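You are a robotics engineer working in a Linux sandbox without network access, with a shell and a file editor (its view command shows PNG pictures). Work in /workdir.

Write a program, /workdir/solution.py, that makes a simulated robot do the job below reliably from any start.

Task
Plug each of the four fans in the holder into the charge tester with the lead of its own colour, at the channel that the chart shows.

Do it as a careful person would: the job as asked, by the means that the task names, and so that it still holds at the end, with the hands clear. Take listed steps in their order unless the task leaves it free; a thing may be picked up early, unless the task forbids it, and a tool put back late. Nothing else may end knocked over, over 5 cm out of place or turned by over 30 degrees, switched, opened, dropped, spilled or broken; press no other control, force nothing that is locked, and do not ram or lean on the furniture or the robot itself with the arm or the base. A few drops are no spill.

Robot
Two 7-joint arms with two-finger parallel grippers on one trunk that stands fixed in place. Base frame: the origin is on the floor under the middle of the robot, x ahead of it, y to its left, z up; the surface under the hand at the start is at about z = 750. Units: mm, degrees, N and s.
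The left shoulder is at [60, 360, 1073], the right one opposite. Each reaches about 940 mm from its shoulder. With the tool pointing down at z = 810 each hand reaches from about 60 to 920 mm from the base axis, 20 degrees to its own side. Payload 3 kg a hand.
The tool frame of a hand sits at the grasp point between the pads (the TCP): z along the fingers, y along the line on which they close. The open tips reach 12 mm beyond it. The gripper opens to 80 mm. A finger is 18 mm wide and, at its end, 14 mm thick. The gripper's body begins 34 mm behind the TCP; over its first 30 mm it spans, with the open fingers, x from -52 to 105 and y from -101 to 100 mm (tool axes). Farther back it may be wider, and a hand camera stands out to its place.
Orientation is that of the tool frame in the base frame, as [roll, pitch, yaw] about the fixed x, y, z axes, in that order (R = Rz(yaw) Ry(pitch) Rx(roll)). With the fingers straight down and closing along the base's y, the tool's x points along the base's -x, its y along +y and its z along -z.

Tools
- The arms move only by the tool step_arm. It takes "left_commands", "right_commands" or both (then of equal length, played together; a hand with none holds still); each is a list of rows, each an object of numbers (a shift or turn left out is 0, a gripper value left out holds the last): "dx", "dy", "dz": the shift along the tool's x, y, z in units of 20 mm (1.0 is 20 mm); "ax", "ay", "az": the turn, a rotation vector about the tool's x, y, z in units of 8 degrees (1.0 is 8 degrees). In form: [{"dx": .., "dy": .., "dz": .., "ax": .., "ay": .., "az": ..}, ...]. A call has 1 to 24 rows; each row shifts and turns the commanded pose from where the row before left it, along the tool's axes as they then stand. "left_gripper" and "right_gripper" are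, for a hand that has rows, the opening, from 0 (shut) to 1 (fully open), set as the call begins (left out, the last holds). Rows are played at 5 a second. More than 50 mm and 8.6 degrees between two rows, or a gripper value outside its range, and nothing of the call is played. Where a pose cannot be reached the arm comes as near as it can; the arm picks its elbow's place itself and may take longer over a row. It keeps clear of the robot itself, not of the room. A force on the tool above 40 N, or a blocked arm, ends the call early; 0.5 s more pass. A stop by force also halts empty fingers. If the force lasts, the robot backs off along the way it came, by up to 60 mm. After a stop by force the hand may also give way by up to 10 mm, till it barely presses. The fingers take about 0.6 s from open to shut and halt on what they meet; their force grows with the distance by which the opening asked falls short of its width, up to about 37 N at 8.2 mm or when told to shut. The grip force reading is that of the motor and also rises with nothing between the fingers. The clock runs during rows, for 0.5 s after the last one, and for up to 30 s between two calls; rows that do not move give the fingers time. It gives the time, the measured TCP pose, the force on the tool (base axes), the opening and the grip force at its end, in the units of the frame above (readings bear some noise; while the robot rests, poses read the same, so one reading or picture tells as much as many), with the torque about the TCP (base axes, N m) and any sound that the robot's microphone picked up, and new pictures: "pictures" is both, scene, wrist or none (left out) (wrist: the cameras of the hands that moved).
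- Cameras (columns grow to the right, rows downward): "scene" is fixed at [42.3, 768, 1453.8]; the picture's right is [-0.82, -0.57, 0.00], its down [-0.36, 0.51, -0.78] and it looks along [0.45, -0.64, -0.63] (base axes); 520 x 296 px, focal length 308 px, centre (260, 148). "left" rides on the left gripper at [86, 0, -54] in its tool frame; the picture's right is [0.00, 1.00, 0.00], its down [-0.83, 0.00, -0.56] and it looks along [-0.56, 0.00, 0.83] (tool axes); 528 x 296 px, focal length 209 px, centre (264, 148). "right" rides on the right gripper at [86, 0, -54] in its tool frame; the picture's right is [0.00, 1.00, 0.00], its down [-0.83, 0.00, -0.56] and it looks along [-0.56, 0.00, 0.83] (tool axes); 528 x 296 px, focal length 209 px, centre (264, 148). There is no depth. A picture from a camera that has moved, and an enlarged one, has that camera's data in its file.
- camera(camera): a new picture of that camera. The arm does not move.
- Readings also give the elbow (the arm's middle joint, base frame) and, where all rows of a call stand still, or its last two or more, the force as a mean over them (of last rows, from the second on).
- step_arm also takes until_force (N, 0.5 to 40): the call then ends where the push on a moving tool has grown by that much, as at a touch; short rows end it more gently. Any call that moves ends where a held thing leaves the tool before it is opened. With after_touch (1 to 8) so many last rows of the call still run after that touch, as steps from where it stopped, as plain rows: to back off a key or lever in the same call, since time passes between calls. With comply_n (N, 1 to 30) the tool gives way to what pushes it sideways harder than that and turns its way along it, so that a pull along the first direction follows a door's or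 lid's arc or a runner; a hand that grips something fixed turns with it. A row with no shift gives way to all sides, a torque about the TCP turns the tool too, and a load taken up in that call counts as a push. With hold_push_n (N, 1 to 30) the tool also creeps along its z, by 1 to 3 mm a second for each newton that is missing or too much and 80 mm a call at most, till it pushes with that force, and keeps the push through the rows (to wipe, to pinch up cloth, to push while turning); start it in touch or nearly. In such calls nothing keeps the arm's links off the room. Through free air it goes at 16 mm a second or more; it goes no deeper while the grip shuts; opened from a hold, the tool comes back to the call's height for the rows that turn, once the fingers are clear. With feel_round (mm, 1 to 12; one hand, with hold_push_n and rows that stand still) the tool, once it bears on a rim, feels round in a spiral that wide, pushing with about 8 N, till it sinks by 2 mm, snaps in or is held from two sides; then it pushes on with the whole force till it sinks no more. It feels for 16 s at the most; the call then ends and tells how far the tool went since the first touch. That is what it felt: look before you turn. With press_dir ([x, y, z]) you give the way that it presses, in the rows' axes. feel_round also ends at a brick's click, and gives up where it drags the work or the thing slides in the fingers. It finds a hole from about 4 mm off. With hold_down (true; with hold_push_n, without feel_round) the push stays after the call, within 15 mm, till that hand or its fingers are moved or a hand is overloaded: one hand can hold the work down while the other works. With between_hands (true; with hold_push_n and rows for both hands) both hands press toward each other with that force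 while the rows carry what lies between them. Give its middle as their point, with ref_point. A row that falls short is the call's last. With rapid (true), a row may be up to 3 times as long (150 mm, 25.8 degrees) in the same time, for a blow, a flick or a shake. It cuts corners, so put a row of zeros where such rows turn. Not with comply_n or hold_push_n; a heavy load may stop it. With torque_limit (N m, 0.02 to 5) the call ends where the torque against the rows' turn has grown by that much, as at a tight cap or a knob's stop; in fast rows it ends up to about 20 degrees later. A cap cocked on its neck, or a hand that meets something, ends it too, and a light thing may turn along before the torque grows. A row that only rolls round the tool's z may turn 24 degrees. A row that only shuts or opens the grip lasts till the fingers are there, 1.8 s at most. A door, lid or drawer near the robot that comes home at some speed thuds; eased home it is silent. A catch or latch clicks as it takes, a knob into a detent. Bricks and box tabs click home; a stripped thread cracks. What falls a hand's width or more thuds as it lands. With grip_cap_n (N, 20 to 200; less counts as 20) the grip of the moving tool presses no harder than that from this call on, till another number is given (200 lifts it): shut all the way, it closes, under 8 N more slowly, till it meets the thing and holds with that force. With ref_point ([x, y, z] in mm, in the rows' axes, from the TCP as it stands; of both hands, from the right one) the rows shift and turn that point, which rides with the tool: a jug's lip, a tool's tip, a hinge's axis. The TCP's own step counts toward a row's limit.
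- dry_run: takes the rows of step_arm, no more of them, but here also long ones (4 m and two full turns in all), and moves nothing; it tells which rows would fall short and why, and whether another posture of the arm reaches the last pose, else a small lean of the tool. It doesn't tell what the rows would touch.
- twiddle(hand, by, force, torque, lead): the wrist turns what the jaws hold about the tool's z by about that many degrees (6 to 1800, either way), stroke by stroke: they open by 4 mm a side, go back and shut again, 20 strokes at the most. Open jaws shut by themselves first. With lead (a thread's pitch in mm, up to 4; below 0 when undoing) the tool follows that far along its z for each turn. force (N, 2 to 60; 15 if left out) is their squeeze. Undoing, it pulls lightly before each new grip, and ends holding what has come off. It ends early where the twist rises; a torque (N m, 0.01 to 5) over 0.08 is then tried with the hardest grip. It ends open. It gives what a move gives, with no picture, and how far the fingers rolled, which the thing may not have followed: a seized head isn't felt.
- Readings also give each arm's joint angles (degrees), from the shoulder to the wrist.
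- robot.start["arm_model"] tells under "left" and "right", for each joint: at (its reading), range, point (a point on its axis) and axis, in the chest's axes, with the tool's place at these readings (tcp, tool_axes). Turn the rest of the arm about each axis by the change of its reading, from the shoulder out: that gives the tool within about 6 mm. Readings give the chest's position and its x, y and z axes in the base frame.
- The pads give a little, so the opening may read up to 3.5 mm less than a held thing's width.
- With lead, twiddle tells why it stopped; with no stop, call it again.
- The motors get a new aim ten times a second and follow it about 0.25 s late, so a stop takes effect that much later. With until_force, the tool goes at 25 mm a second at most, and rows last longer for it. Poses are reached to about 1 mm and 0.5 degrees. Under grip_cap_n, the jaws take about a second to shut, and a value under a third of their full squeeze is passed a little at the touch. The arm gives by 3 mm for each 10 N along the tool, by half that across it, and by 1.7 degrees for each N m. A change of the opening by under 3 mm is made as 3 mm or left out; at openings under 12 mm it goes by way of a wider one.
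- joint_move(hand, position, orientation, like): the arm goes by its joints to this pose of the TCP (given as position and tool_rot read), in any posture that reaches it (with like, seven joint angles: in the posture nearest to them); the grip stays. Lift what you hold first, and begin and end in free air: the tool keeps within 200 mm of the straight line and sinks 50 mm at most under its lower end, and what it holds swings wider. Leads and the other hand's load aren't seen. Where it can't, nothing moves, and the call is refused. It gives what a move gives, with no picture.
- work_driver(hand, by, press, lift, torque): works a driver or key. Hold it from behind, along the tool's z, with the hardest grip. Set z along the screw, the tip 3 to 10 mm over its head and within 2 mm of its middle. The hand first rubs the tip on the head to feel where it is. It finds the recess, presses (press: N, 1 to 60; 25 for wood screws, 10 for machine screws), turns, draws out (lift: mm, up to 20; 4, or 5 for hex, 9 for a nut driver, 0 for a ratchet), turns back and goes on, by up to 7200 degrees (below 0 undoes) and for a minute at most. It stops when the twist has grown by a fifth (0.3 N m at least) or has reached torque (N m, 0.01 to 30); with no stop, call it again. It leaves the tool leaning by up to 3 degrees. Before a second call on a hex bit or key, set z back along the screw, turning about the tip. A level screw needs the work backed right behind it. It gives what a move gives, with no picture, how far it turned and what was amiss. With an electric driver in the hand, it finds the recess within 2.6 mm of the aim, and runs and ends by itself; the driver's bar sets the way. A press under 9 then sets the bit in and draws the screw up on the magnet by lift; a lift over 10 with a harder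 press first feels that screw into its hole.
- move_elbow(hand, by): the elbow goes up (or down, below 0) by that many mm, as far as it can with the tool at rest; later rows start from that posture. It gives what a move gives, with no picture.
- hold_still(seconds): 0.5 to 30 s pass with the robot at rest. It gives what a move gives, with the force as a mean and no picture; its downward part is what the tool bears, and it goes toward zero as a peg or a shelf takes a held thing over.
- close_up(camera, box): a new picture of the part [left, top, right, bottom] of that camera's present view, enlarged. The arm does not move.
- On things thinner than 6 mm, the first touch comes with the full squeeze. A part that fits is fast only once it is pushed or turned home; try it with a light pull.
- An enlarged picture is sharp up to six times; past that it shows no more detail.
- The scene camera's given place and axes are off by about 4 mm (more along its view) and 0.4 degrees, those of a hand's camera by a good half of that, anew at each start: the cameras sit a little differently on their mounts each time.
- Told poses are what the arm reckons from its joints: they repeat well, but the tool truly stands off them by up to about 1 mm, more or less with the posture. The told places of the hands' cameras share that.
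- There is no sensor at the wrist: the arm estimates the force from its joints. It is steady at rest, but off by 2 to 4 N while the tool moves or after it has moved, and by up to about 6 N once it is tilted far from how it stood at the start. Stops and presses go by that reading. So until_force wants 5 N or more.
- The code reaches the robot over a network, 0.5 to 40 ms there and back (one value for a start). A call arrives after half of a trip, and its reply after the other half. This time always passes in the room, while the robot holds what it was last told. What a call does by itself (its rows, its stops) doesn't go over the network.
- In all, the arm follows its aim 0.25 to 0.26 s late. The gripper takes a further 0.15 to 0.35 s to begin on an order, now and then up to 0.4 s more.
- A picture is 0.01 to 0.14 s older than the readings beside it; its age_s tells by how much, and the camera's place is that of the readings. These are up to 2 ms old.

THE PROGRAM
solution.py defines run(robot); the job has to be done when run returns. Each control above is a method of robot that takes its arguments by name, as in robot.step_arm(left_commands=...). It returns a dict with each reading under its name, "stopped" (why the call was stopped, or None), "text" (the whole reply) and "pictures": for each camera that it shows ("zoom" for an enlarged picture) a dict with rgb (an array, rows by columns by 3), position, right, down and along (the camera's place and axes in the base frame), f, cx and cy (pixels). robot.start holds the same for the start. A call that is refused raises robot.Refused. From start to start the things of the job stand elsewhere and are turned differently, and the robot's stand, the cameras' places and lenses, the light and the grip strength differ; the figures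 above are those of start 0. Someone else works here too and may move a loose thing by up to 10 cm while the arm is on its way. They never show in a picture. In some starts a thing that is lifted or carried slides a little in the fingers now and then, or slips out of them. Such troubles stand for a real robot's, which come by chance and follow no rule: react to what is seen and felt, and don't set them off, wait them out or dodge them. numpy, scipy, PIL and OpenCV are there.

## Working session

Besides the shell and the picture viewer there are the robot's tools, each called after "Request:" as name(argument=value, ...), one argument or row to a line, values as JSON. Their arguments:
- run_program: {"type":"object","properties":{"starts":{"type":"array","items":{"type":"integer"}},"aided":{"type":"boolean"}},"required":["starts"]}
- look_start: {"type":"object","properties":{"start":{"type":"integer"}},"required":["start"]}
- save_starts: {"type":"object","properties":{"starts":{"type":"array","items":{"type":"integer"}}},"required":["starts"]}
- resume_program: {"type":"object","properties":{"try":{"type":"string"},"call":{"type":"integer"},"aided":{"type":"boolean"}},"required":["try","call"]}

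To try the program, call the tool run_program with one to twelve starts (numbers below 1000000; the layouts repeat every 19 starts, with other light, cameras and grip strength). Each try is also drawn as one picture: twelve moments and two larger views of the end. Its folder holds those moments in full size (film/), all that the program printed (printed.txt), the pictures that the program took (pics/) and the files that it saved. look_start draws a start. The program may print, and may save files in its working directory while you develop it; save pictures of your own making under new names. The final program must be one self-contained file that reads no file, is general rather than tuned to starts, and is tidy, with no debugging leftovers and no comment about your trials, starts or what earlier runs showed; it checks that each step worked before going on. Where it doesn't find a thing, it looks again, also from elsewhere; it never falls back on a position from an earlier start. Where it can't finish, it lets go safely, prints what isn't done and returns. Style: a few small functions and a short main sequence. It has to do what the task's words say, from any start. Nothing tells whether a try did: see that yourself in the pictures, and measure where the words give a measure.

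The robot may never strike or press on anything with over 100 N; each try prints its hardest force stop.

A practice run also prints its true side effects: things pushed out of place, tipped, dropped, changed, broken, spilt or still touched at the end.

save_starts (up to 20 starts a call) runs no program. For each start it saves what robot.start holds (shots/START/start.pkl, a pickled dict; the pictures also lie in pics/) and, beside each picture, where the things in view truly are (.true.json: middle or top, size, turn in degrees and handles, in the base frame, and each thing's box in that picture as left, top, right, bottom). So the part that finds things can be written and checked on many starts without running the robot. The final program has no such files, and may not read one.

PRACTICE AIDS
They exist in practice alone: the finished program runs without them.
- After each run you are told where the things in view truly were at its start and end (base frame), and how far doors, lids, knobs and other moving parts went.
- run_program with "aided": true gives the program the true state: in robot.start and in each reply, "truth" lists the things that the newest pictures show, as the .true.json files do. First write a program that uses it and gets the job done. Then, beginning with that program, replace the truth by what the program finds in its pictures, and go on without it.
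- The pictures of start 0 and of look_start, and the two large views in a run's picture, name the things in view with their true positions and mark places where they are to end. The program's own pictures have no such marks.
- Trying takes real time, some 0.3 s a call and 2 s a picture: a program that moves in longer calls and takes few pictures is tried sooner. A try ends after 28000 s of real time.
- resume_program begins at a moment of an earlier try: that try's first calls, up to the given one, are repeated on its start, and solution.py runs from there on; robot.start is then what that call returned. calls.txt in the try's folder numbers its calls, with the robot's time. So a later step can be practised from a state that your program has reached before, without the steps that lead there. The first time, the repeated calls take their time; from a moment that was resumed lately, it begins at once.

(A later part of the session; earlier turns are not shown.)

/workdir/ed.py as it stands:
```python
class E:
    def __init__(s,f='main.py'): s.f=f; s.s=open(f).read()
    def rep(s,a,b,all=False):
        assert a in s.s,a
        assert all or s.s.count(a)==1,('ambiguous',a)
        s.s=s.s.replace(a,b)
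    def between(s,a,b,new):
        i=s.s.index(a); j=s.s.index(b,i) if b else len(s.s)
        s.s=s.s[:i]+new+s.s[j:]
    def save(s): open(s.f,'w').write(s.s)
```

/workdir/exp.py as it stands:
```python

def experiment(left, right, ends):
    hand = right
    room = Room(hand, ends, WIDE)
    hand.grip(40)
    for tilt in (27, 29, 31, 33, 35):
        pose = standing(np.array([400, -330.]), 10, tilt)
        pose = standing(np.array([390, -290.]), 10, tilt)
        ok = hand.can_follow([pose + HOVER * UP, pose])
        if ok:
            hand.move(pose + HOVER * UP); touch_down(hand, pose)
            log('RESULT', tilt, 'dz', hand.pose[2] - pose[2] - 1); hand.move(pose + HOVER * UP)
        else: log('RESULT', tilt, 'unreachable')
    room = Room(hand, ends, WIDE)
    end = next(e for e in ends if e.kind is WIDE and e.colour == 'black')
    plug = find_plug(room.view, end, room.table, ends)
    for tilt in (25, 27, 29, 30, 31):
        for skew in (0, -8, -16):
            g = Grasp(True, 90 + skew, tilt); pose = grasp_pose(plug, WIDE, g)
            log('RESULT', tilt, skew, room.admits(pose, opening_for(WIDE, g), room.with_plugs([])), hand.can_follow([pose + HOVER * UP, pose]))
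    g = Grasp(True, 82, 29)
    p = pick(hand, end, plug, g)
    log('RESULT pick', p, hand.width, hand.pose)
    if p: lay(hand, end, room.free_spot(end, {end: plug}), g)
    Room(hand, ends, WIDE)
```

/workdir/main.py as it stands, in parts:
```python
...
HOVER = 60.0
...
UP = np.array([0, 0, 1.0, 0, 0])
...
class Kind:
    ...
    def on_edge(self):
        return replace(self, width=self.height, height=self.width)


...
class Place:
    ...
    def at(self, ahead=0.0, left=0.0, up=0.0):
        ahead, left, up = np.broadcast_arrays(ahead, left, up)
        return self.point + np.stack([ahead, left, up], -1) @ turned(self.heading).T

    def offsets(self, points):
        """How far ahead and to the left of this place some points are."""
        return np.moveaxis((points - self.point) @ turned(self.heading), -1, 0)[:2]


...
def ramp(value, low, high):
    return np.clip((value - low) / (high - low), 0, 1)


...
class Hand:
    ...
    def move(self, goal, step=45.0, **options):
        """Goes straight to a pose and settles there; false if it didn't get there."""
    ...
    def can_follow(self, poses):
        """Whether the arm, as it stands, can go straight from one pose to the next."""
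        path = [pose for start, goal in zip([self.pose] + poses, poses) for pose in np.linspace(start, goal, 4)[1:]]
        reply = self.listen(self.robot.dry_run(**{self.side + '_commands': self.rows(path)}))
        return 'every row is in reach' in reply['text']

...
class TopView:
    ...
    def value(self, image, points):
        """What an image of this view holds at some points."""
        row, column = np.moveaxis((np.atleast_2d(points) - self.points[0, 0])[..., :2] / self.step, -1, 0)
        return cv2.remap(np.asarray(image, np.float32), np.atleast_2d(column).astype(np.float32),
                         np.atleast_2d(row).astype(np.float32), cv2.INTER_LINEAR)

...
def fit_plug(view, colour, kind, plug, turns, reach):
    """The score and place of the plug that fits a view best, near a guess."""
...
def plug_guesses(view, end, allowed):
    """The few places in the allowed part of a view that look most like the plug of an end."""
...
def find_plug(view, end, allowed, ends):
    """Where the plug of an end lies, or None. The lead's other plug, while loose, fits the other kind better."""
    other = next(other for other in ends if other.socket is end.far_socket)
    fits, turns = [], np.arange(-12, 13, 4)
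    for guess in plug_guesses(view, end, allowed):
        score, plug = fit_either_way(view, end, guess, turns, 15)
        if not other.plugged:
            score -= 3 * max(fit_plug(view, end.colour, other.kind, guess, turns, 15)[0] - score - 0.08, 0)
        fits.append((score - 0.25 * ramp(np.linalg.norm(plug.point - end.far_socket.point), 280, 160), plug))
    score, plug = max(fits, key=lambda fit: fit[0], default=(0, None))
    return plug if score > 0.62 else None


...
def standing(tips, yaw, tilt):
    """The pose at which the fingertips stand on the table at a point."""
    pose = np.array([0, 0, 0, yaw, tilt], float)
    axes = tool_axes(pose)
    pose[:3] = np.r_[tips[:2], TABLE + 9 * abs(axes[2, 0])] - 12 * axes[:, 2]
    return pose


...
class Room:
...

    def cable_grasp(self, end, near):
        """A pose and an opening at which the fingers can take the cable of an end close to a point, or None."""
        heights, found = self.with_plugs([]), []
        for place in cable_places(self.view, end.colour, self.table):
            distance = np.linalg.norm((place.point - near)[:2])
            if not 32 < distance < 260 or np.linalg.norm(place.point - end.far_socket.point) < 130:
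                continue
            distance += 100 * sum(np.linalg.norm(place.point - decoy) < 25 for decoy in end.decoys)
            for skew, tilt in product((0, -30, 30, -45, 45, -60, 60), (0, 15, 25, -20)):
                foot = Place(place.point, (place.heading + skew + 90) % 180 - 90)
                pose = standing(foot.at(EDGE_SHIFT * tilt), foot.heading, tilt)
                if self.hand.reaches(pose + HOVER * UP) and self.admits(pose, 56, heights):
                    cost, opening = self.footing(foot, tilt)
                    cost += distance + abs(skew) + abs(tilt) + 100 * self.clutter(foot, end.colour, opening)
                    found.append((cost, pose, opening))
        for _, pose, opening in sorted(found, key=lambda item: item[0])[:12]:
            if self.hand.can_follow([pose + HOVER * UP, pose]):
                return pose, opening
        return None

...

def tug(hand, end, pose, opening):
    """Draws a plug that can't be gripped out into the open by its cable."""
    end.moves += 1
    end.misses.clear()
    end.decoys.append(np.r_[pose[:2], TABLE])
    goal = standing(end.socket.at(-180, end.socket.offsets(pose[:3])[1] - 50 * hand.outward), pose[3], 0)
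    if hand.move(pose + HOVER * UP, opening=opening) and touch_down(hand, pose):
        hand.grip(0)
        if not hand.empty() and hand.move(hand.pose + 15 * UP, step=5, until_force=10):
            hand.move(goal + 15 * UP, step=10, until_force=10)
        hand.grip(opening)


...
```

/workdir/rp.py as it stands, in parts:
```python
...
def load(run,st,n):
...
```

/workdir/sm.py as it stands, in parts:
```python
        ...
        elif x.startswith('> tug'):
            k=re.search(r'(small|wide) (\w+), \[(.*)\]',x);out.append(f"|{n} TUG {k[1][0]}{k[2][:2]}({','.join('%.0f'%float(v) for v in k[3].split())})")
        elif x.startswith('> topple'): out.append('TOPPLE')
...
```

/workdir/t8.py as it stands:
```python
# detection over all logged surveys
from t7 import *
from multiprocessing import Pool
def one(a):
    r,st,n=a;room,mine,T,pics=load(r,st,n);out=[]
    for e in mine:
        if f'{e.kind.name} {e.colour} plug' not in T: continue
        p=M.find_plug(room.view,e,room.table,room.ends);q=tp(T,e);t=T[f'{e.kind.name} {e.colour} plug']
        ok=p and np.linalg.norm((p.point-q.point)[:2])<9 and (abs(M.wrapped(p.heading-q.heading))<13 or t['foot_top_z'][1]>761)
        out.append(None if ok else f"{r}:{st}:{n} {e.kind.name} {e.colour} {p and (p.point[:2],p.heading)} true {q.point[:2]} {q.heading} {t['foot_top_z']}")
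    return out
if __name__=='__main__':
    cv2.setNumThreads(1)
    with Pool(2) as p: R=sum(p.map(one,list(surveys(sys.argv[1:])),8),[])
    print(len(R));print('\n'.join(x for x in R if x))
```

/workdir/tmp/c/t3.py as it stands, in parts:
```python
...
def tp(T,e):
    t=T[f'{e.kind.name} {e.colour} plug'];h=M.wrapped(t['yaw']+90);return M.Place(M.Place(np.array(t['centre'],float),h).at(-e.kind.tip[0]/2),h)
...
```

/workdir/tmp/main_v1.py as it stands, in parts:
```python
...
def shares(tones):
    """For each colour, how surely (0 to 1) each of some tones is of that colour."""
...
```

Request:
resume_program(
  try="035_start3012",
  call=220,
  aided=true,
)

```text
start 3012: the program ran to its end; ended at 944 s after 262 calls; force stops 0; side effects: none; picture: runs/039_start3012/film.png
truly, at the start (base frame, mm): white lead middle [444.0, 72.0, 752.0]; wide white plug middle [423.0, -191.0, 754.0], turned 173.0 degrees; pink lead middle [327.0, 4.0, 752.0]; small pink plug middle [319.0, 268.0, 754.0], turned 2.0 degrees; wide pink plug middle [334.0, -263.0, 754.0], turned -178.0 degrees; purple lead middle [446.0, -3.0, 754.0]; wide purple plug middle [445.0, -267.0, 754.0], turned 179.0 degrees; black lead middle [452.0, 56.0, 756.0]; wide black plug middle [484.0, -206.0, 754.0], turned -175.0 degrees; pink test fan middle [598.0, 214.0, 804.0], turned -180.0 degrees; purple test fan middle [598.0, 138.0, 804.0], turned -180.0 degrees; white test fan middle [598.0, 290.0, 804.0], turned -180.0 degrees; black test fan middle [598.0, 62.0, 804.0], turned -180.0 degrees; wiring chart middle [810.0, -23.0, 883.0], turned -91.0 degrees
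truly, at the end (base frame, mm): white lead middle [419.0, 82.0, 769.0]; small white plug middle [502.0, 290.0, 796.0], turned -90.0 degrees; wide white plug middle [501.0, -123.0, 797.0], turned -90.0 degrees; pink lead middle [431.0, -4.0, 789.0]; small pink plug middle [502.0, 214.0, 796.0], turned -89.0 degrees; wide pink plug middle [501.0, -231.0, 797.0], turned -90.0 degrees; purple lead middle [403.0, 0.0, 769.0]; small purple plug middle [502.0, 138.0, 796.0], turned -90.0 degrees; wide purple plug middle [501.0, -69.0, 797.0], turned -90.0 degrees; black lead middle [405.0, -1.0, 771.0]; small black plug middle [502.0, 61.0, 796.0], turned -90.0 degrees; wide black plug middle [501.0, -177.0, 797.0], turned -90.0 degrees; red tape gun middle [459.0, 524.0, 779.0], turned 10.0 degrees; white test fan middle [598.0, 290.0, 804.0], turned -180.0 degrees; shipping label middle [680.0, 670.0, 825.0], turned -90.0 degrees; pink test fan middle [598.0, 214.0, 804.0], turned -180.0 degrees
```

```bash
cd /workdir; python3 sm.py 039; grep -A12 "> tug" runs/039_start3012/log.txt | cut -c1-170
```

```text
039_start3012 |9 TUG wbl(468,-147,765,-18,25) |25 wpu(445,-262,-90)P15 >(384,-276) |47 wpu(388,-277,-90)S6 OKf |74 wbl(369,-129,-30)S6 >(368,-188) |98 wwh(423,-185,-90)P-15 >(304,-140) |120 wwh(304,-137,-112)S6 OKf |148 wbl(368,-190,-82)S6 OK |176 wpi(333,-227,-94)S6 OKf ph ph ph ph ph ph ph ph |end 944s cpu 49
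[9 t=437] > tug (right, wide black, [ 468.5 -146.8  764.7  -18.    25. ], 26) 
[10 t=447]    . s r 9 [ 467.9 -147.5  823.8] [-180.   25.  162.] w 26.0 F [0.7 1.2 0.5] q [-72 -44 122 145  77  12   2] {'right_gripper': 0.325}  
[10 t=447] > touch_down (right, [ 468.5 -146.8  764.7  -18.    25. ]) 
[11 t=448]    . s r 3 [ 468.1 -146.8  800.4] [-180.   25.  162.] w 26.0 F [2.1 2.7 0.1] q [-78 -45 128 142  84  10  -4]   
[12 t=450]    . s r 8 [ 468.5 -146.7  774.3] [180.  25. 162.] w 26.0 F [0.6 2.  1.1] q [-82 -49 132 139  93   9 -10] {'until_force': 10}  
[13 t=454]    . s r 17 [ 469.  -147.   764.9] [-180.   25.  162.] w 26.0 F [0.6 4.4 1.2] q [-82 -50 133 138  94   9 -11] {'until_force': 5} stopped in row 16 (right hand)
[14 t=455]    . s r 3 [ 469.3 -147.2  765.9] [-180.   25.  162.] w 26.0 F [0.6 3.7 1.6] q [-82 -50 133 138  94   9 -11]   
[14 t=455] < touch_down True
[15 t=457]    . s r 7 [ 469.1 -147.3  765.9] [180.  25. 162.] w 1.4 F [0.6 3.7 1.2] q [-82 -50 133 138  95   9 -12] {'right_gripper': 0.0}  
[16 t=459]    . s r 6 [ 469.  -147.3  781. ] [180.  25. 162.] w 1.4 F [ 1.6  1.7 -0.3] q [-81 -48 131 140  90   9  -9] {'until_force': 10}  
[17 t=466]    . s r 17 [330.3 -97.  776.8] [-180.    0.  162.] w 1.4 F [ 0.5 -0.4 -1. ] q [-67 -32 126 151  72  27  12] {'until_force': 10}  
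[18 t=468]    . s r 7 [330.3 -97.  776.8] [-180.    0.  162.] w 26.3 F [ 0.2 -0.1 -1.1] q [-67 -32 126 151  72  27  12] {'right_gripper': 0.325}  
[18 t=468] < tug None
```

```bash
cd /workdir; SOCK=510,290 PLUGGED="small,wide purple,wide white,wide pink" python3 mk.py 30
```

```text
['small white', 'wide white', 'small pink', 'wide pink', 'small purple', 'wide purple', 'small black']
```

Request:
resume_program(
  try="035_start3012",
  call=379,
  aided=true,
)

```text
start 3012: the program ran to its end; ended at 2240 s after 743 calls; force stops 2, the hardest at 40 N; side effects: none; picture: runs/040_start3012/film.png
truly, at the start (base frame, mm): white lead middle [444.0, 72.0, 752.0]; wide white plug middle [423.0, -191.0, 754.0], turned 173.0 degrees; pink lead middle [327.0, 4.0, 752.0]; small pink plug middle [319.0, 268.0, 754.0], turned 2.0 degrees; wide pink plug middle [334.0, -263.0, 754.0], turned -178.0 degrees; purple lead middle [446.0, -3.0, 754.0]; wide purple plug middle [445.0, -267.0, 754.0], turned 179.0 degrees; black lead middle [452.0, 56.0, 756.0]; wide black plug middle [484.0, -206.0, 754.0], turned -175.0 degrees; pink test fan middle [598.0, 214.0, 804.0], turned -180.0 degrees; purple test fan middle [598.0, 138.0, 804.0], turned -180.0 degrees; white test fan middle [598.0, 290.0, 804.0], turned -180.0 degrees; black test fan middle [598.0, 62.0, 804.0], turned -180.0 degrees; wiring chart middle [810.0, -23.0, 883.0], turned -91.0 degrees
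truly, at the end (base frame, mm): white lead middle [430.0, 74.0, 779.0]; small white plug middle [502.0, 290.0, 796.0], turned -90.0 degrees; wide white plug middle [493.0, -136.0, 762.0], turned 88.0 degrees; pink lead middle [431.0, -9.0, 777.0]; small pink plug middle [502.0, 213.0, 796.0], turned -90.0 degrees; wide pink plug middle [501.0, -231.0, 797.0], turned -90.0 degrees; purple lead middle [439.0, -16.0, 767.0]; small purple plug middle [502.0, 137.0, 796.0], turned -90.0 degrees; wide purple plug middle [452.0, -75.0, 758.0], turned -40.0 degrees; black lead middle [371.0, 27.0, 763.0]; small black plug middle [502.0, 61.0, 796.0], turned -90.0 degrees; wide black plug middle [455.0, 42.0, 758.0], turned -56.0 degrees; red tape gun middle [459.0, 524.0, 779.0], turned 10.0 degrees; white test fan middle [598.0, 290.0, 804.0], turned -180.0 degrees; shipping label middle [680.0, 670.0, 825.0], turned -90.0 degrees; pink test fan middle [598.0, 214.0, 804.0], turned -180.0 degrees
A plug slipped out of the right hand.
Not done: the wide white plug is not in its socket.
Not done: the wide purple plug is not in its socket.
Not done: the wide black plug is not in its socket.
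```

```bash
cd /workdir; python3 sm.py 040; grep -A12 "> tug" runs/040_start3012/log.txt | cut -c1-170 | grep -E "tug|gripper': 0.0|stopped|heard" | head -30
```

```text
040_start3012 NF:wbl |13 TUG wbl(452,-128,765,-13,25) ['heard: pop, pop'] ['heard: pop'] NF:wbl NF:wbl |37 TUG wbl(407,-90,762,-21,0) PH-NONE ['heard: pop'] PH-NONE ph PH-NONE PH-NONE ph ph ph ph ph |133 swh(432,88,53)S25 fit0.34 MISS NF:swh |142 TUG spi(430,133,765,22,25) ['heard: pop'] ph PH-NONE ph |186 spu(488,133,-7)S25 pitch72 FAILff >(352,134) |225 spi(467,142,8)S25 >(384,198) |250 swh(417,125,30)S15 >(392,278) |273 spu(349,165,68)S0 >(320,182) TOPPLE |300 spu(317,175,97)S0 >(432,390) TOPPLE |328 spi(381,208,64)S0 OK |355 TUG spu(414,321,762,41,0) |370 spu(362,310,33)S0 OKf |396 swh(345,274,116)S15 OK NF:wbl |425 TUG wwh(422,34,765,-58,25) NF:wbl |441 wpi(369,-87,4)S6 >(344,-188) NF:wbl |467 wpi(345,-194,-68)S6 OKf NF:wbl |497 TUG wwh(397,17,762,20,0) STOP@505 NF:wbl |513 TUG wwh(372,19,762,-29,0) NF:wbl |530 wwh(394,-14,-105)S6 OKf ['heard: pop'] NF:wbl NF:wbl NF:wbl NF:wbl |573 TUG wbl(384,-79,762,4,0) ph ph PH-NONE ph ph ph ph NF:wpu NF:wbl NF:wpu NF:wbl NF:wbl |654 wpu(468,-76,79)P25 >(352,-76) !40N@664 !40N@665 NF:wbl |672 wpu(445,-82,56)P15 MISS NF:wbl |686 TUG wpu(460,-133,765,-10,25) ['heard: pop'] PH-NONE ph ph ph ph ph |end 2240s cpu 187
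[13 t=761] > tug (right, wide black, [ 452.4 -127.9  764.7  -12.6   25. ], 26) 
[17 t=774]    . s r 18 [ 453.  -128.   765.1] [-180.   25.  167.] w 26.0 F [1.7 1.3 1.2] q [-81 -48 136 138  99   7 -19] {'until_force': 5} stopped in row 17 (right hand)
[19 t=778]    . s r 7 [ 453.1 -128.1  766. ] [180.  25. 167.] w 1.7 F [2.  2.6 0.8] q [-81 -48 135 137 100   7 -20] {'right_gripper': 0.0}  
[21 t=783]    . s r 16 [382.3 -98.3 779. ] [-180.   10.  167.] w 1.7 F [2.  3.1 1.5] q [-72 -37 129 147  74  19   4] {'until_force': 10} stopped in row 10 (right hand): t
[22 t=786] < tug None
[37 t=801] > tug (right, wide black, [407.  -90.  762.  -20.7   0. ], 16) 
[41 t=815]    . s r 17 [406.5 -89.  762.4] [-180.    0.  159.] w 16.2 F [1.3 1.9 0.5] q [-70 -52 119 139  80  44   7] {'until_force': 5} stopped in row 16 (right hand): t
[43 t=818]    . s r 7 [406.4 -89.1 763.3] [180.   0. 159.] w 2.2 F [1.1 1.4 0.3] q [-70 -52 119 139  81  44   6] {'right_gripper': 0.0}  
[46 t=826] < tug None
[142 t=1018] > tug (left, small pink, [430.5 132.8 764.7  21.8  25. ], 16) 
[147 t=1035]    . s l 17 [430.4 132.8 767.5] [-180.   25. -158.] w 16.0 F [-0.3 -1.3  1.5] q [-71 -52 130 142  92  13   2] {'until_force': 5} stopped in row 13 (left hand
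[149 t=1039]    . s l 7 [430.7 132.6 768. ] [ 180.   25. -158.] w 2.2 F [ 0.2 -0.9  0.2] q [-70 -53 129 142  89  13   5] {'left_gripper': 0.0}  
[151 t=1042]    . s l 14 [418.6 126.7 783. ] [-180.   21. -158.] w 1.7 F [-0.2 -1.6 -0.7] q [-67 -48 125 145  83  16   8] {'until_force': 10} stopped in row 3 (left hand)
[151 t=1042] HEARD ['heard: pop']
[355 t=1481] > tug (left, small purple, [414.  321.  762.   40.9   0. ], 26) 
[359 t=1497]    . s l 17 [413.6 321.4 762. ] [-180.   -0. -139.] w 26.0 F [0.9 1.6 0.3] q [-103  -35  126  152   81   28  -10] {'until_force': 5} stopped in row 15 (left 
[361 t=1500]    . s l 7 [413.5 321.4 763. ] [-180.   -0. -139.] w 2.0 F [1.3 1.4 0. ] q [-102  -35  126  153   81   28   -9] {'left_gripper': 0.0}  
[364 t=1509] < tug None
[425 t=1626] > tug (right, wide white, [421.7  34.5 764.7 -57.8  25. ], 16) 
[429 t=1642]    . s r 17 [421.9  34.6 765.1] [180.  25. 122.] w 16.0 F [1.  1.5 1.5] q [-60 -74 115 117  58  54  81] {'until_force': 5} stopped in row 15 (right hand): th
[431 t=1645]    . s r 7 [422.   34.4 765.9] [180.  25. 122.] w 1.4 F [1.4 1.2 1.1] q [-60 -74 114 117  58  54  81] {'right_gripper': 0.0}  
[434 t=1654] < tug None
[497 t=1761] > tug (right, wide white, [397.   17.  762.   19.9   0. ], 16) 
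[502 t=1775]    . s r 17 [397.4  17.  765.4] [ 180.    0. -160.] w 16.0 F [0.6 0.1 1.3] q [-76 -46 130 129  65  37 -14] {'until_force': 5} stopped in row 12 (right hand):
[504 t=1778]    . s r 7 [397.4  16.9 765.9] [ 180.    0. -160.] w 1.4 F [ 0.9 -0.2  0.2] q [-76 -45 130 129  65  37 -14] {'right_gripper': 0.0}  
[505 t=1780]    . s r 6 [396.8  17.3 780.6] [ 180.    0. -160.] w 0.0 F [ 0.5  0.9 -0.4] q [-74 -44 128 130  63  38 -13] {'until_force': 10} stopped in row 6 (right hand)
[506 t=1782] < tug None
[513 t=1788] > tug (right, wide white, [372.   19.  762.  -29.4   0. ], 16) 
[518 t=1804]    . s r 17 [372.1  19.2 762.5] [180.  -0. 150.] w 16.0 F [0.8 0.4 1. ] q [-65 -53 122 130  75  44  32] {'until_force': 5} stopped in row 16 (right hand): th
[520 t=1807]    . s r 7 [372.2  19.3 763.5] [180.  -0. 150.] w 1.7 F [0.1 0.2 0.8] q [-65 -53 122 130  74  44  32] {'right_gripper': 0.0}  
```

```bash
cd /workdir; sed -n 1,400p runs/040_start3012/log.txt | grep -A16 "\[13 t=761\] > tug" | cut -c1-200; ls runs/040_start3012/pics | grep zoom.png | tr '\n' ' '
```

```text
[13 t=761] > tug (right, wide black, [ 452.4 -127.9  764.7  -12.6   25. ], 26) 
[14 t=767]    . s r 9 [ 450.8 -127.   824.7] [-180.   25.  168.] w 26.0 F [2.  2.6 1. ] q [-73 -38 126 146  75   7  -1] {'right_gripper': 0.325}  
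[14 t=767] > touch_down (right, [ 452.4 -127.9  764.7  -12.6   25. ]) 
[15 t=768]    . s r 3 [ 452.7 -128.2  799.9] [-180.   25.  167.] w 26.0 F [2.  0.4 0.3] q [-80 -40 133 143  84   4  -8]   
[16 t=770]    . s r 8 [ 452.7 -127.8  774.8] [180.  25. 168.] w 26.0 F [1.1 1.2 0.7] q [-81 -46 135 138  98   7 -20] {'until_force': 10}  
[17 t=774]    . s r 18 [ 453.  -128.   765.1] [-180.   25.  167.] w 26.0 F [1.7 1.3 1.2] q [-81 -48 136 138  99   7 -19] {'until_force': 5} stopped in row 17 (right hand): the force on the tool change
[18 t=775]    . s r 3 [ 453.1 -128.   766. ] [-180.   25.  167.] w 26.0 F [1.9 2.3 0.8] q [-81 -48 135 138  98   7 -19]   
[18 t=775] < touch_down True
[19 t=778]    . s r 7 [ 453.1 -128.1  766. ] [180.  25. 167.] w 1.7 F [2.  2.6 0.8] q [-81 -48 135 137 100   7 -20] {'right_gripper': 0.0}  
[20 t=779]    . s r 6 [ 453.1 -128.1  780.7] [-180.   25.  167.] w 1.7 F [2.4 1.1 0.5] q [-80 -46 134 140  93   6 -15] {'until_force': 10}  
[21 t=783]    . s r 16 [382.3 -98.3 779. ] [-180.   10.  167.] w 1.7 F [2.  3.1 1.5] q [-72 -37 129 147  74  19   4] {'until_force': 10} stopped in row 10 (right hand): the force on the tool changed b
[22 t=786]    . s r 7 [382.2 -98.5 778.9] [-180.    9.  167.] w 25.5 F [2.2 2.4 1.2] q [-72 -37 129 147  74  20   4] {'right_gripper': 0.325}  
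[22 t=786] < tug None
[23 t=787]    . s r 5 [382.1 -99.2 870.3] [180.   9. 167.] w 25.5 F [2.5 2.5 1.4] q [-45 -30  97 153  52  28  19]   ['heard: pop, pop']
[23 t=787] HEARD ['heard: pop, pop']
[24 t=789]    . j r 0 [ 429.8 -199.9 1001.4] [-180.  -28.  180.] w 25.5 F [0.5 0.5 0.8] q [-64 -25  79 130  28  86  -2] {'hand': 'right', 'position': [430.0, -200.0, 1001.5], 'orientation': [180.0, -2
[24 t=789] HEARD ['heard: pop']
1005_zoom.png 1009_zoom.png 1014_zoom.png 1019_zoom.png 1091_zoom.png 1096_zoom.png 1101_zoom.png 1104_zoom.png 1120_zoom.png 1123_zoom.png 1134_zoom.png 431_zoom.png 433_zoom.png 437_zoom.png 441_zoom.png 457_zoom.png 462_zoom.png 466_zoom.png 567_zoom.png 570_zoom.png 576_zoom.png 622_zoom.png 625_zoom.png 635_zoom.png 662_zoom.png 665_zoom.png 688_zoom.png 691_zoom.png 712_zoom.png 715_zoom.png 740_zoom.png 743_zoom.png 768_zoom.png 772_zoom.png 785_zoom.png 796_zoom.png 811_zoom.png 815_zoom.png 826_zoom.png 838_zoom.png 841_zoom.png 856_zoom.png 868_zoom.png 884_zoom.png 887_zoom.png 911_zoom.png 914_zoom.png 928_zoom.png 941_zoom.png 958_zoom.png 975_zoom.png 978_zoom.png 992_zoom.png 
```

```bash
cd /workdir; python3 - <<'EOF'
import pickle,cv2,numpy as np
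P=pickle.load(open('runs/040_start3012/P.pkl','rb'))
ks=[k for k,p in P.items() if p['pose'][2]>980 and p['pose'][2]<1020 and p['f']>300]
print(ks)
sel=[k for k in ks if k.endswith('r')]
sel=[sel[i] for i in (0,1,3,4,5,6,7,8,9,13,14,len(sel)-1)]
ims=[]
for k in sel:
    im=np.ascontiguousarray(cv2.resize(P[k]['rgb'],(528,296))[::-1,::-1,::-1]);cv2.putText(im,k,(5,20),0,0.7,(0,255,255),2);ims.append(im)
cv2.imwrite('tmp/s.png',np.vstack([np.hstack(ims[i:i+3]) for i in range(0,12,3)]))
EOF
```

```text
['4r', '8r', '12r', '27r', '32r', '36r', '132l', '141l', '185l', '224l', '249l', '272l', '299l', '327l', '354l', '369l', '395l', '424r', '440r', '466r', '496r', '512r', '529r', '558r', '562r', '567r', '572r', '643r', '648r', '653r', '671r', '685r']
```

View /workdir/tmp/s.png

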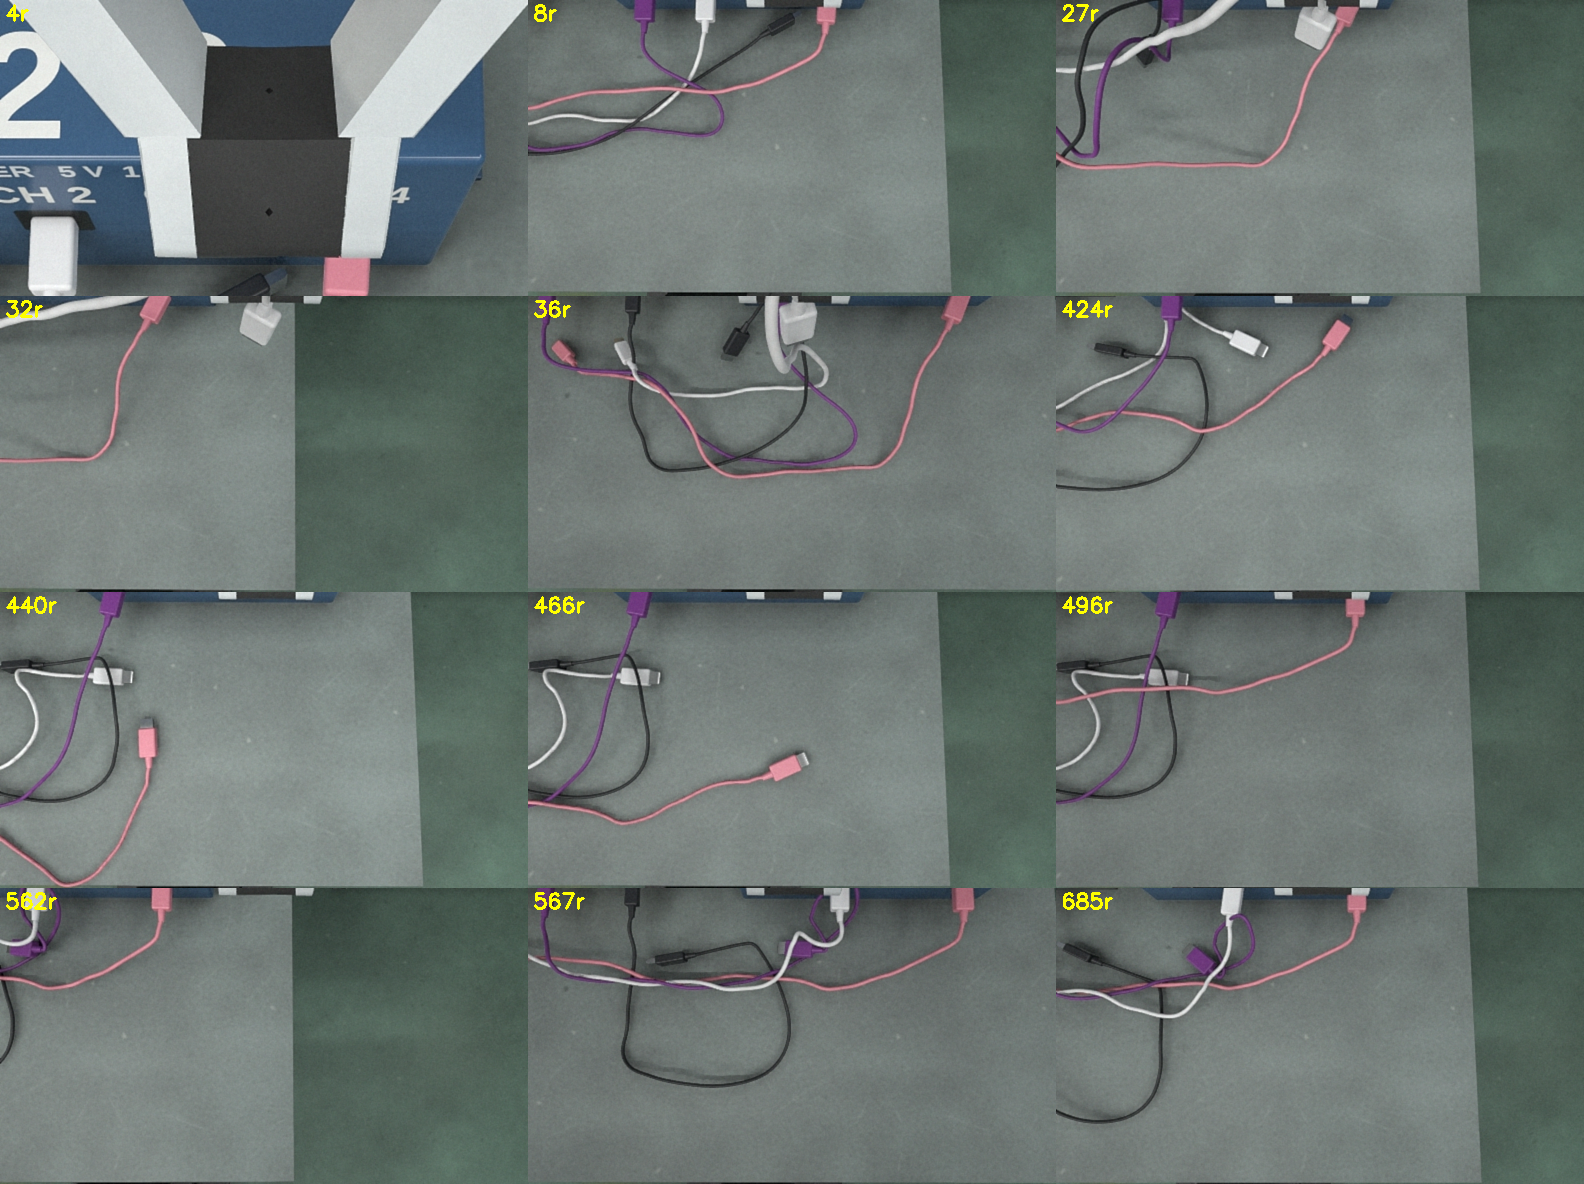

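```bash
cd /workdir; cat t7.py | head -50; export OMP_NUM_THREADS=1; timeout 550 python3 t8.py 040
```

```text
# tones of plug bodies over all surveys
from rp import *
from rp import _c
import re
def surveys(runs):
    for r in runs:
        for d in sorted(glob.glob(f'runs/{r}_*')):
            st=d.split('start')[1]
            for m in re.finditer(r'pic (\d+)[lr] \[104  30',open(d+'/log.txt').read()): yield r,st,int(m[1])
if __name__=='__main__':
  out={c:[] for c in COL};floor=[]
  for r,st,n in surveys(['019','022']):
    P=_c.get((r,st)) or pickle.load(open(f'runs/{r}_start{st}/P.pkl','rb'));_c.clear();_c[r,st]=P
    k='l' if f'{n}l' in P else 'r';p=fl(P[f'{n}{k}']);T=p['truth']
    for kind in (M.SMALL,M.WIDE):
      for c in COL:
        t=T.get(f'{kind.name} {c} plug')
        if not t or t['foot_top_z'][1]>760: continue
        q=tp(T,M.End(c,kind,None,None))
        if not M.shows(p,M.grid(q.point,25,25,25)).all(): continue
        body=M.middling(M.sample(p,q.at(*np.mgrid[-6:7,-2:3],3)));ref=M.middling(M.sample(p,M.grid(q.point,24,24,2)))
        out[c].append(np.r_[M.tone(body,ref),body.max(),ref.mean()])
  np.set_printoptions(precision=2)
  for c in COL:
    a=np.array(out[c]);print(c,len(a));print(np.percentile(a,[0,5,50,95,100],axis=0))
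  a=np.array(out['pink']);print(a[np.argsort(a[:,1])[:14]])
65
040:3012:8 wide black None true [ 492.7 -187.7] -73.0 [750.0, 766.0]
040:3012:27 wide black None true [464.9 -32.4] 130.0 [747.0, 782.0]
040:3012:32 wide black None true [468.4 -30. ] 139.0 [747.0, 777.0]
040:3012:424 wide white (array([ 473., -126.]), np.int64(-116)) true [ 468. -133.] 64.0 [750.0, 759.0]
040:3012:424 wide black None true [468.4   9. ] 167.0 [750.0, 767.0]
040:3012:440 wide white (array([433., -47.]), np.int64(-90)) true [432.8 -55.5] 87.0 [750.0, 759.0]
040:3012:440 wide black None true [442.4  39.5] 95.0 [750.0, 767.0]
040:3012:466 wide white (array([433., -47.]), np.int64(-90)) true [432.8 -55.5] 87.0 [750.0, 759.0]
040:3012:466 wide black None true [443.5  39.5] 96.0 [750.0, 766.0]
040:3012:496 wide white (array([433., -49.]), np.int64(-94)) true [432.6 -55.5] 85.0 [750.0, 759.0]
040:3012:496 wide black None true [443.3  39.5] 94.0 [750.0, 766.0]
040:3012:512 wide white (array([432., -50.]), np.int64(-94)) true [430.5 -56.5] 83.0 [750.0, 759.0]
040:3012:512 wide black None true [444.4  38.5] 95.0 [750.0, 766.0]
040:3012:529 wide white (array([394., -14.]), np.int64(-105)) true [390.7 -22.3] 73.0 [750.0, 759.0]
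040:3012:529 wide black None true [445.   38.5] 90.0 [750.0, 766.0]
040:3012:558 wide purple (array([ 509., -127.]), np.int64(8)) true [456.5 -87.5] 84.0 [747.0, 769.0]
040:3012:558 wide black None true [444.3  38.8] 68.0 [750.0, 766.0]
040:3012:562 wide black None true [444.3  38.8] 68.0 [750.0, 766.0]
040:3012:567 wide black None true [444.3  38.8] 68.0 [750.0, 766.0]
040:3012:572 wide purple (array([ 510., -127.]), np.int64(8)) true [456.5 -87.5] 84.0 [747.0, 769.0]
040:3012:572 wide black None true [444.3  38.8] 68.0 [750.0, 766.0]
040:3012:643 wide purple None true [466.8 -76.3] 75.0 [748.0, 766.0]
040:3012:643 wide black None true [451.1  39.8] 30.0 [750.0, 766.0]
040:3012:648 wide purple None true [466.8 -76.3] 75.0 [748.0, 766.0]
040:3012:648 wide black None true [451.1  39.8] 30.0 [750.0, 766.0]
040:3012:653 wide black None true [451.1  39.8] 30.0 [750.0, 766.0]
040:3012:671 wide black None true [451.5  39.2] 39.0 [750.0, 766.0]
040:3012:685 wide black None true [450.9  43.8] -23.0 [750.0, 767.0]
```

```bash
cd /workdir; cat rp.py | head -40; cat > t25.py <<'EOF'
from t7 import *
for a in sys.argv[1:]:
    r,st,n,col=a.split(':');room,mine,T,pics=load(r,st,int(n))
    e=[e for e in room.ends if e.colour==col and e.kind is mine[0].kind][0];q=tp(T,e);v=room.view
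    print(a,'true',q.point,q.heading,'allowed',v.value(room.table,q.point))
    for g in M.plug_guesses(v,e,room.table):
        out=[]
        for k in (e.kind,e.kind.on_edge()):
            s,p=M.fit_plug(v,e.colour,k,g,np.arange(-12,13,4),15);out.append(f'{s:.2f} {p.point[:2]} {p.heading}')
        print('   guess',g.point[:2],g.heading,out)
    s,p=M.fit_plug(v,e.colour,e.kind.on_edge(),q,np.arange(-12,13,4),15);print('   at truth, on edge',round(s,2),p.point[:2],p.heading)
EOF
python3 t25.py 040:3012:8:black 040:3012:424:black 040:3012:466:black 040:3012:567:black 040:3012:685:black
```

```text
# rp.py run:start:n ... : replay surveys (n = call of last picture)
from t3 import *
H.swing=lambda s,*a,**k:None
H.can_follow=lambda s,p:True
_c={}
def load(run,st,n):
    if (run,st) not in _c: _c.clear();_c[run,st]=pickle.load(open(f'runs/{run}_start{st}/P.pkl','rb'))
    P=_c[run,st];k='l' if f'{n}l' in P else 'r'
    pics=[P[f'{n-1}{k}'],P[f'{n}{k}']];T=pics[1]['truth'];T0=[p['truth'] for p in P.values() if 'white test fan' in p['truth']][0];ends=mkends(T0)
    kind,side=(M.SMALL,'left') if k=='l' else (M.WIDE,'right')
    for e in ends:
        t=T.get(f'{e.kind.name} {e.colour} plug');e.plugged=bool(t and t['centre'][2]>790)
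    room=M.Room(H(side,pics),ends,kind)
    return room,[e for e in ends if e.kind is kind and not e.plugged],T,pics
if __name__=='__main__':
  ims=[]
  for a in sys.argv[1:]:
    run,st,n=a.split(':');room,mine,T,pics=load(run,st,int(n));v=room.view
    rgb=M.sample(fl(pics[0]),v.points);s=M.shows(pics[1],v.points);rgb[s]=M.sample(fl(pics[1]),v.points)[s];rgb[~v.shown]=0
    sh=v.shares;m=np.dstack([sh['pink']+sh['white']+.6*sh['purple'],sh['white']+.6*sh['black'],sh['white']+sh['purple']]).clip(0,1)*255
    m[~room.table]=m[~room.table]*.5+50
    for e in mine:
        p=M.find_plug(v,e,room.table,room.ends);q=tp(T,e) if f'{e.kind.name} {e.colour} plug' in T else None
        print(a,e.colour,p and (p.point[:2],p.heading),q and (q.point[:2],q.heading),q and '%.2f'%M.fit_plug(v,e.colour,e.kind,q,np.arange(-12,13,4),6)[0])
    ims+=[rgb[::-1,::-1].astype(np.uint8),m[::-1,::-1].astype(np.uint8)]
  sheet(ims,2)
040:3012:8:black true [ 492.7 -187.7  758. ] -73.0 allowed [[1.]]
   guess [389. 116.] 45 ['0.64 [394. 117.] 45', '0.66 [392. 115.] 45']
   guess [371.  30.] -270 ['0.57 [372.  37.] -262', '0.51 [370.  35.] -262']
   guess [371.  30.] -90 ['0.52 [371.  43.] -94', '0.59 [373.  35.] -102']
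   guess [503. -86.] -270 ['0.52 [502. -86.] -270', '0.57 [503. -86.] -270']
   guess [ 505. -210.] -60 ['0.42 [ 499. -195.] -48', '0.50 [ 505. -210.] -68']
   guess [505.  98.] 0 ['0.59 [512.  98.] 8', '0.60 [510.  96.] 4']
   at truth, on edge 0.66 [ 493.7 -188.7] -61.0
040:3012:424:black true [468.4   9.  758. ] 167.0 allowed [[1.]]
   guess [467.   2.] -270 ['0.82 [466.   0.] -278', '0.83 [466.  -1.] -274']
   guess [357.  90.] 30 ['0.53 [352.  81.] 42', '0.53 [349.  79.] 38']
   guess [445. -80.] 30 ['0.50 [437. -79.] 22', '0.64 [438. -84.] 18']
   guess [357.  90.] -150 ['0.48 [361.  86.] -158', '0.46 [365.  88.] -162']
   guess [385.  92.] -15 ['0.46 [382.  95.] -7', '0.60 [382.  88.] -7']
   guess [503. -78.] -270 ['0.59 [501. -83.] -270', '0.59 [502. -82.] -270']
   at truth, on edge 0.32 [482.4   8. ] 155.0
040:3012:466:black true [443.5  39.5 758. ] 96.0 allowed [[1.]]
   guess [445.  28.] -270 ['0.77 [444.  34.] -270', '0.84 [445.  33.] -266']
   guess [317.   0.] -90 ['0.61 [319.  15.] -102', '0.64 [319.  15.] -98']
   guess [349. 116.] 60 ['0.56 [350. 119.] 52', '0.65 [344. 114.] 60']
   guess [319.  16.] -270 ['0.68 [317.  11.] -282', '0.68 [318.   4.] -270']
   guess [319.  16.] -90 ['0.61 [322.  31.] -98', '0.71 [321.  31.] -98']
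   guess [321.  34.] 75 ['0.61 [319.  20.] 79', '0.67 [322.  41.] 79']
   at truth, on edge 0.84 [445.5  33.5] 96.0
040:3012:567:black true [444.3  38.8 758. ] 68.0 allowed [[1.]]
   guess [349.  72.] 45 ['0.61 [346.  65.] 57', '0.68 [344.  66.] 45']
   guess [449.  36.] -270 ['0.63 [434.  50.] -270', '0.76 [450.  31.] -258']
   guess [ 237. -124.] -45 ['0.52 [ 226. -111.] -49', '0.53 [ 223. -109.] -45']
   guess [395.  78.] 0 ['0.46 [407.  71.] -4', '0.54 [407.  73.] -4']
   guess [505.  80.] 0 ['0.59 [515.  79.] 4', '0.61 [513.  80.] -4']
   guess [505.  80.] -180 ['0.53 [516.  79.] -176', '0.58 [515.  81.] -180']
   at truth, on edge 0.58 [433.3  50.8] 72.0
040:3012:685:black true [450.9  43.8 758. ] -23.0 allowed [[1.]]
   guess [453.  28.] 60 ['0.87 [455.  32.] 68', '0.73 [453.  31.] 60']
   guess [407. -46.] 0 ['0.68 [406. -44.] 8', '0.76 [405. -48.] 4']
   guess [359. 102.] -180 ['0.45 [363.  95.] -192', '0.46 [363.  95.] -188']
   guess [423.  54.] -270 ['0.52 [423.  65.] -258', '0.62 [427.  65.] -282']
   guess [359. 102.] 0 ['0.38 [354.  96.] 0', '0.44 [347.  96.] 8']
   guess [399.  90.] -30 ['0.46 [402.  92.] -18', '0.62 [403.  86.] -26']
   at truth, on edge 0.37 [438.9  28.8] -11.0
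```

```bash
cd /workdir; python3 - <<'EOF'
from ed import E
e=E()
e.rep('''    def cable_grasp(self, end, near):
        """A pose and an opening at which the fingers can take the cable of an end close to a point, or None."""
''','''    def drag(self, end, point):
        """Where to draw a cable from a point, away from the station, and how many seated leads lie across the way."""
        ahead, left = end.socket.offsets(point)
        goal = end.socket.at(np.clip(ahead - 70, -250, -180), left - 50 * self.hand.outward)
        seated = [self.view.shares[other.colour] for other in self.ends if other.plugged and other.kind is end.kind]
        return goal, sum(self.view.value(share, np.linspace(point, goal, 150)).max() for share in seated)

    def cable_grasp(self, end, near):
        """The pose and opening to take the cable of an end close to a point and the place to draw it to, or None."""
''')
e.rep('''            distance += 100 * sum(np.linalg.norm(place.point - decoy) < 25 for decoy in end.decoys)
''','''            goal, crossed = self.drag(end, place.point)
            distance += 200 * crossed + 100 * sum(np.linalg.norm(place.point - decoy) < 25 for decoy in end.decoys)
''')
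e.rep('''                    found.append((cost, pose, opening))
        for _, pose, opening in sorted(found, key=lambda item: item[0])[:12]:
            if self.hand.can_follow([pose + HOVER * UP, pose]):
                return pose, opening
''','''                    found.append((cost, pose, opening, goal))
        for _, pose, opening, goal in sorted(found, key=lambda item: item[0])[:12]:
            if self.hand.can_follow([pose + HOVER * UP, pose]):
                return pose, opening, goal
''')
e.rep("def tug(hand, end, pose, opening):","def tug(hand, end, pose, opening, goal):")
e.rep("    goal = standing(end.socket.at(-180, end.socket.offsets(pose[:3])[1] - 50 * hand.outward), pose[3], 0)\n","")
e.rep("            hand.move(goal + 15 * UP, step=10, until_force=10)","            hand.move(standing(goal, pose[3], 0) + 15 * UP, step=10, until_force=10)")
e.rep("""        fits.append((score - 0.25 * ramp(np.linalg.norm(plug.point - end.far_socket.point), 280, 160), plug))
""","""        beyond = (90, 50) if other.plugged else (280, 160)
        fits.append((score - 0.25 * ramp(np.linalg.norm(plug.point - end.far_socket.point), *beyond), plug))
""")
e.save()
m=E('sm.py')
m.rep(r"k=re.search(r'(small|wide) (\w+), \[(.*)\]',x)",r"k=re.search(r'(small|wide) (\w+), \[(.*?)\]',x)")
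m.save()
EOF
awk 'length > 120' main.py; SOCK=510,290 PLUGGED="small,wide purple,wide white,wide pink" python3 mk.py 30
```

```text
['small white', 'wide white', 'small pink', 'wide pink', 'small purple', 'wide purple', 'small black']
```

Request:
resume_program(
  try="035_start3012",
  call=379,
  aided=true,
)

```text
start 3012: the program ran to its end; ended at 3289 s after 1323 calls; force stops 4, the hardest at 40 N; side effects: none; picture: runs/041_start3012/film.png
truly, at the start (base frame, mm): white lead middle [444.0, 72.0, 752.0]; wide white plug middle [423.0, -191.0, 754.0], turned 173.0 degrees; pink lead middle [327.0, 4.0, 752.0]; small pink plug middle [319.0, 268.0, 754.0], turned 2.0 degrees; wide pink plug middle [334.0, -263.0, 754.0], turned -178.0 degrees; purple lead middle [446.0, -3.0, 754.0]; wide purple plug middle [445.0, -267.0, 754.0], turned 179.0 degrees; black lead middle [452.0, 56.0, 756.0]; wide black plug middle [484.0, -206.0, 754.0], turned -175.0 degrees; pink test fan middle [598.0, 214.0, 804.0], turned -180.0 degrees; purple test fan middle [598.0, 138.0, 804.0], turned -180.0 degrees; white test fan middle [598.0, 290.0, 804.0], turned -180.0 degrees; black test fan middle [598.0, 62.0, 804.0], turned -180.0 degrees; wiring chart middle [810.0, -23.0, 883.0], turned -91.0 degrees
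truly, at the end (base frame, mm): white lead middle [417.0, 85.0, 770.0]; small white plug middle [502.0, 290.0, 796.0], turned -90.0 degrees; wide white plug middle [501.0, -123.0, 796.0], turned -90.0 degrees; pink lead middle [431.0, -5.0, 786.0]; small pink plug middle [502.0, 214.0, 796.0], turned -89.0 degrees; wide pink plug middle [501.0, -231.0, 797.0], turned -90.0 degrees; purple lead middle [387.0, 9.0, 767.0]; small purple plug middle [501.0, 138.0, 796.0], turned -90.0 degrees; wide purple plug middle [501.0, -69.0, 797.0], turned -90.0 degrees; black lead middle [318.0, -32.0, 766.0]; small black plug middle [502.0, 61.0, 796.0], turned -89.0 degrees; wide black plug middle [326.0, -229.0, 758.0], turned -123.0 degrees; red tape gun middle [459.0, 524.0, 779.0], turned 10.0 degrees; white test fan middle [598.0, 290.0, 804.0], turned -180.0 degrees; black test fan middle [598.0, 62.0, 804.0], turned -180.0 degrees; shipping label middle [680.0, 670.0, 825.0], turned -90.0 degrees
dev abort
```

```bash
cd /workdir; python3 sm.py 041
```

```text
041_start3012 WRONG:wbl |10 wbl(393,116,41)S6 MISS NF:wbl |33 TUG wbl(387,-35,762,-83,0) WRONG:wbl |48 TUG wbl(339,-5,762,-46,0) |64 wbl(355,-87,26)S6 >(320,-124) TOPPLE |93 wbl(317,-132,-53)S6 >(368,-284) TOPPLE |120 wbl(382,-279,-94)S6 >(368,-268) TOPPLE |148 wbl(365,-272,-90)S6 >(368,-268) TOPPLE |176 wbl(381,-269,-90)S6 >(368,-268) TOPPLE |205 wbl(363,-273,-90)S6 >(368,-268) TOPPLE |232 wbl(380,-271,-90)S6 !40N@242 >(368,-268) TOPPLE |259 wbl(364,-274,-90)S6 >(368,-268) TOPPLE |287 TUG wbl(373,-226,762,-74,0) |303 wbl(317,-223,-71)S15 >(368,-292) TOPPLE |329 wbl(364,-286,-94)S6 >(368,-276) TOPPLE |357 TUG wbl(363,-203,762,-68,0) |374 wbl(324,-223,-68)S15 >(368,-292) TOPPLE |402 TUG wbl(361,-252,762,-85,0) |419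 wbl(293,-276,-109)S25 >(368,-292) TOPPLE |444 wbl(379,-286,-90)S6 !40N@456 >(368,-276) TOPPLE |470 TUG wbl(377,-232,762,-71,0) |487 wbl(324,-234,-75)S15 >(368,-292) TOPPLE |515 TUG wbl(367,-208,762,-70,0) |532 wbl(330,-232,-71)S15 >(368,-292) TOPPLE |559 wbl(365,-289,-90)S6 >(368,-284) TOPPLE |587 TUG wbl(354,-176,762,-65,0) |604 wbl(338,-222,-64)S6 >(368,-292) TOPPLE |631 TUG wbl(362,-249,762,-81,0) |646 wbl(304,-279,-105)S25 >(368,-292) TOPPLE |673 wbl(380,-286,-90)S6 >(368,-284) TOPPLE |702 TUG wbl(355,-223,762,-71,0) ph ph ph ph ph ph ph |775 TUG wbl(292,-202,765,-66,25) |792 TUG wbl(250,-158,764,-6,-20) |808 TUG wbl(268,-137,764,-25,-20) |825 TUG wbl(248,-104,764,6,-20) WRONG:wbl |842 TUG wbl(382,48,765,-64,25) WRONG:wbl |855 TUG wbl(319,-71,762,88,0) |872 TUG wbl(401,-141,762,56,0) |887 TUG wbl(385,-164,764,46,15) |904 TUG wbl(330,-122,762,33,0) |921 TUG wbl(269,-81,762,40,0) |938 wbl(295,-21,37)S6 >(368,-292) TOPPLE |967 TUG wbl(367,-258,762,-59,0) |982 wbl(318,-240,-45)S6 >(368,-292) TOPPLE |1008 wbl(369,-292,-67)S6 >(368,-284) !40N@1025 TOPPLE |1036 TUG wbl(351,-238,762,-46,0) |1052 wbl(314,-226,-42)S6 >(368,-292) TOPPLE |1079 TUG wbl(335,-216,762,90,0) |1095 wbl(311,-233,-49)S6 >(368,-292) TOPPLE |1121 TUG wbl(369,-261,762,-57,0) |1138 wbl(317,-234,-45)S6 >(368,-292) TOPPLE |1167 wbl(367,-293,-68)S6 >(368,-284) TOPPLE |1195 TUG wbl(354,-240,762,-46,0) |1210 wbl(317,-226,-42)S6 >(368,-292) TOPPLE |1238 wbl(368,-294,-71)S6 >(368,-284) TOPPLE |1264 TUG wbl(341,-214,762,-79,0) |1281 wbl(322,-223,-45)S6 !40N@1291 >(368,-292) TOPPLE |1307 TUG wbl(331,-182,762,-83,0) RuntimeError: dev abort |end 3286s cpu 284
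```

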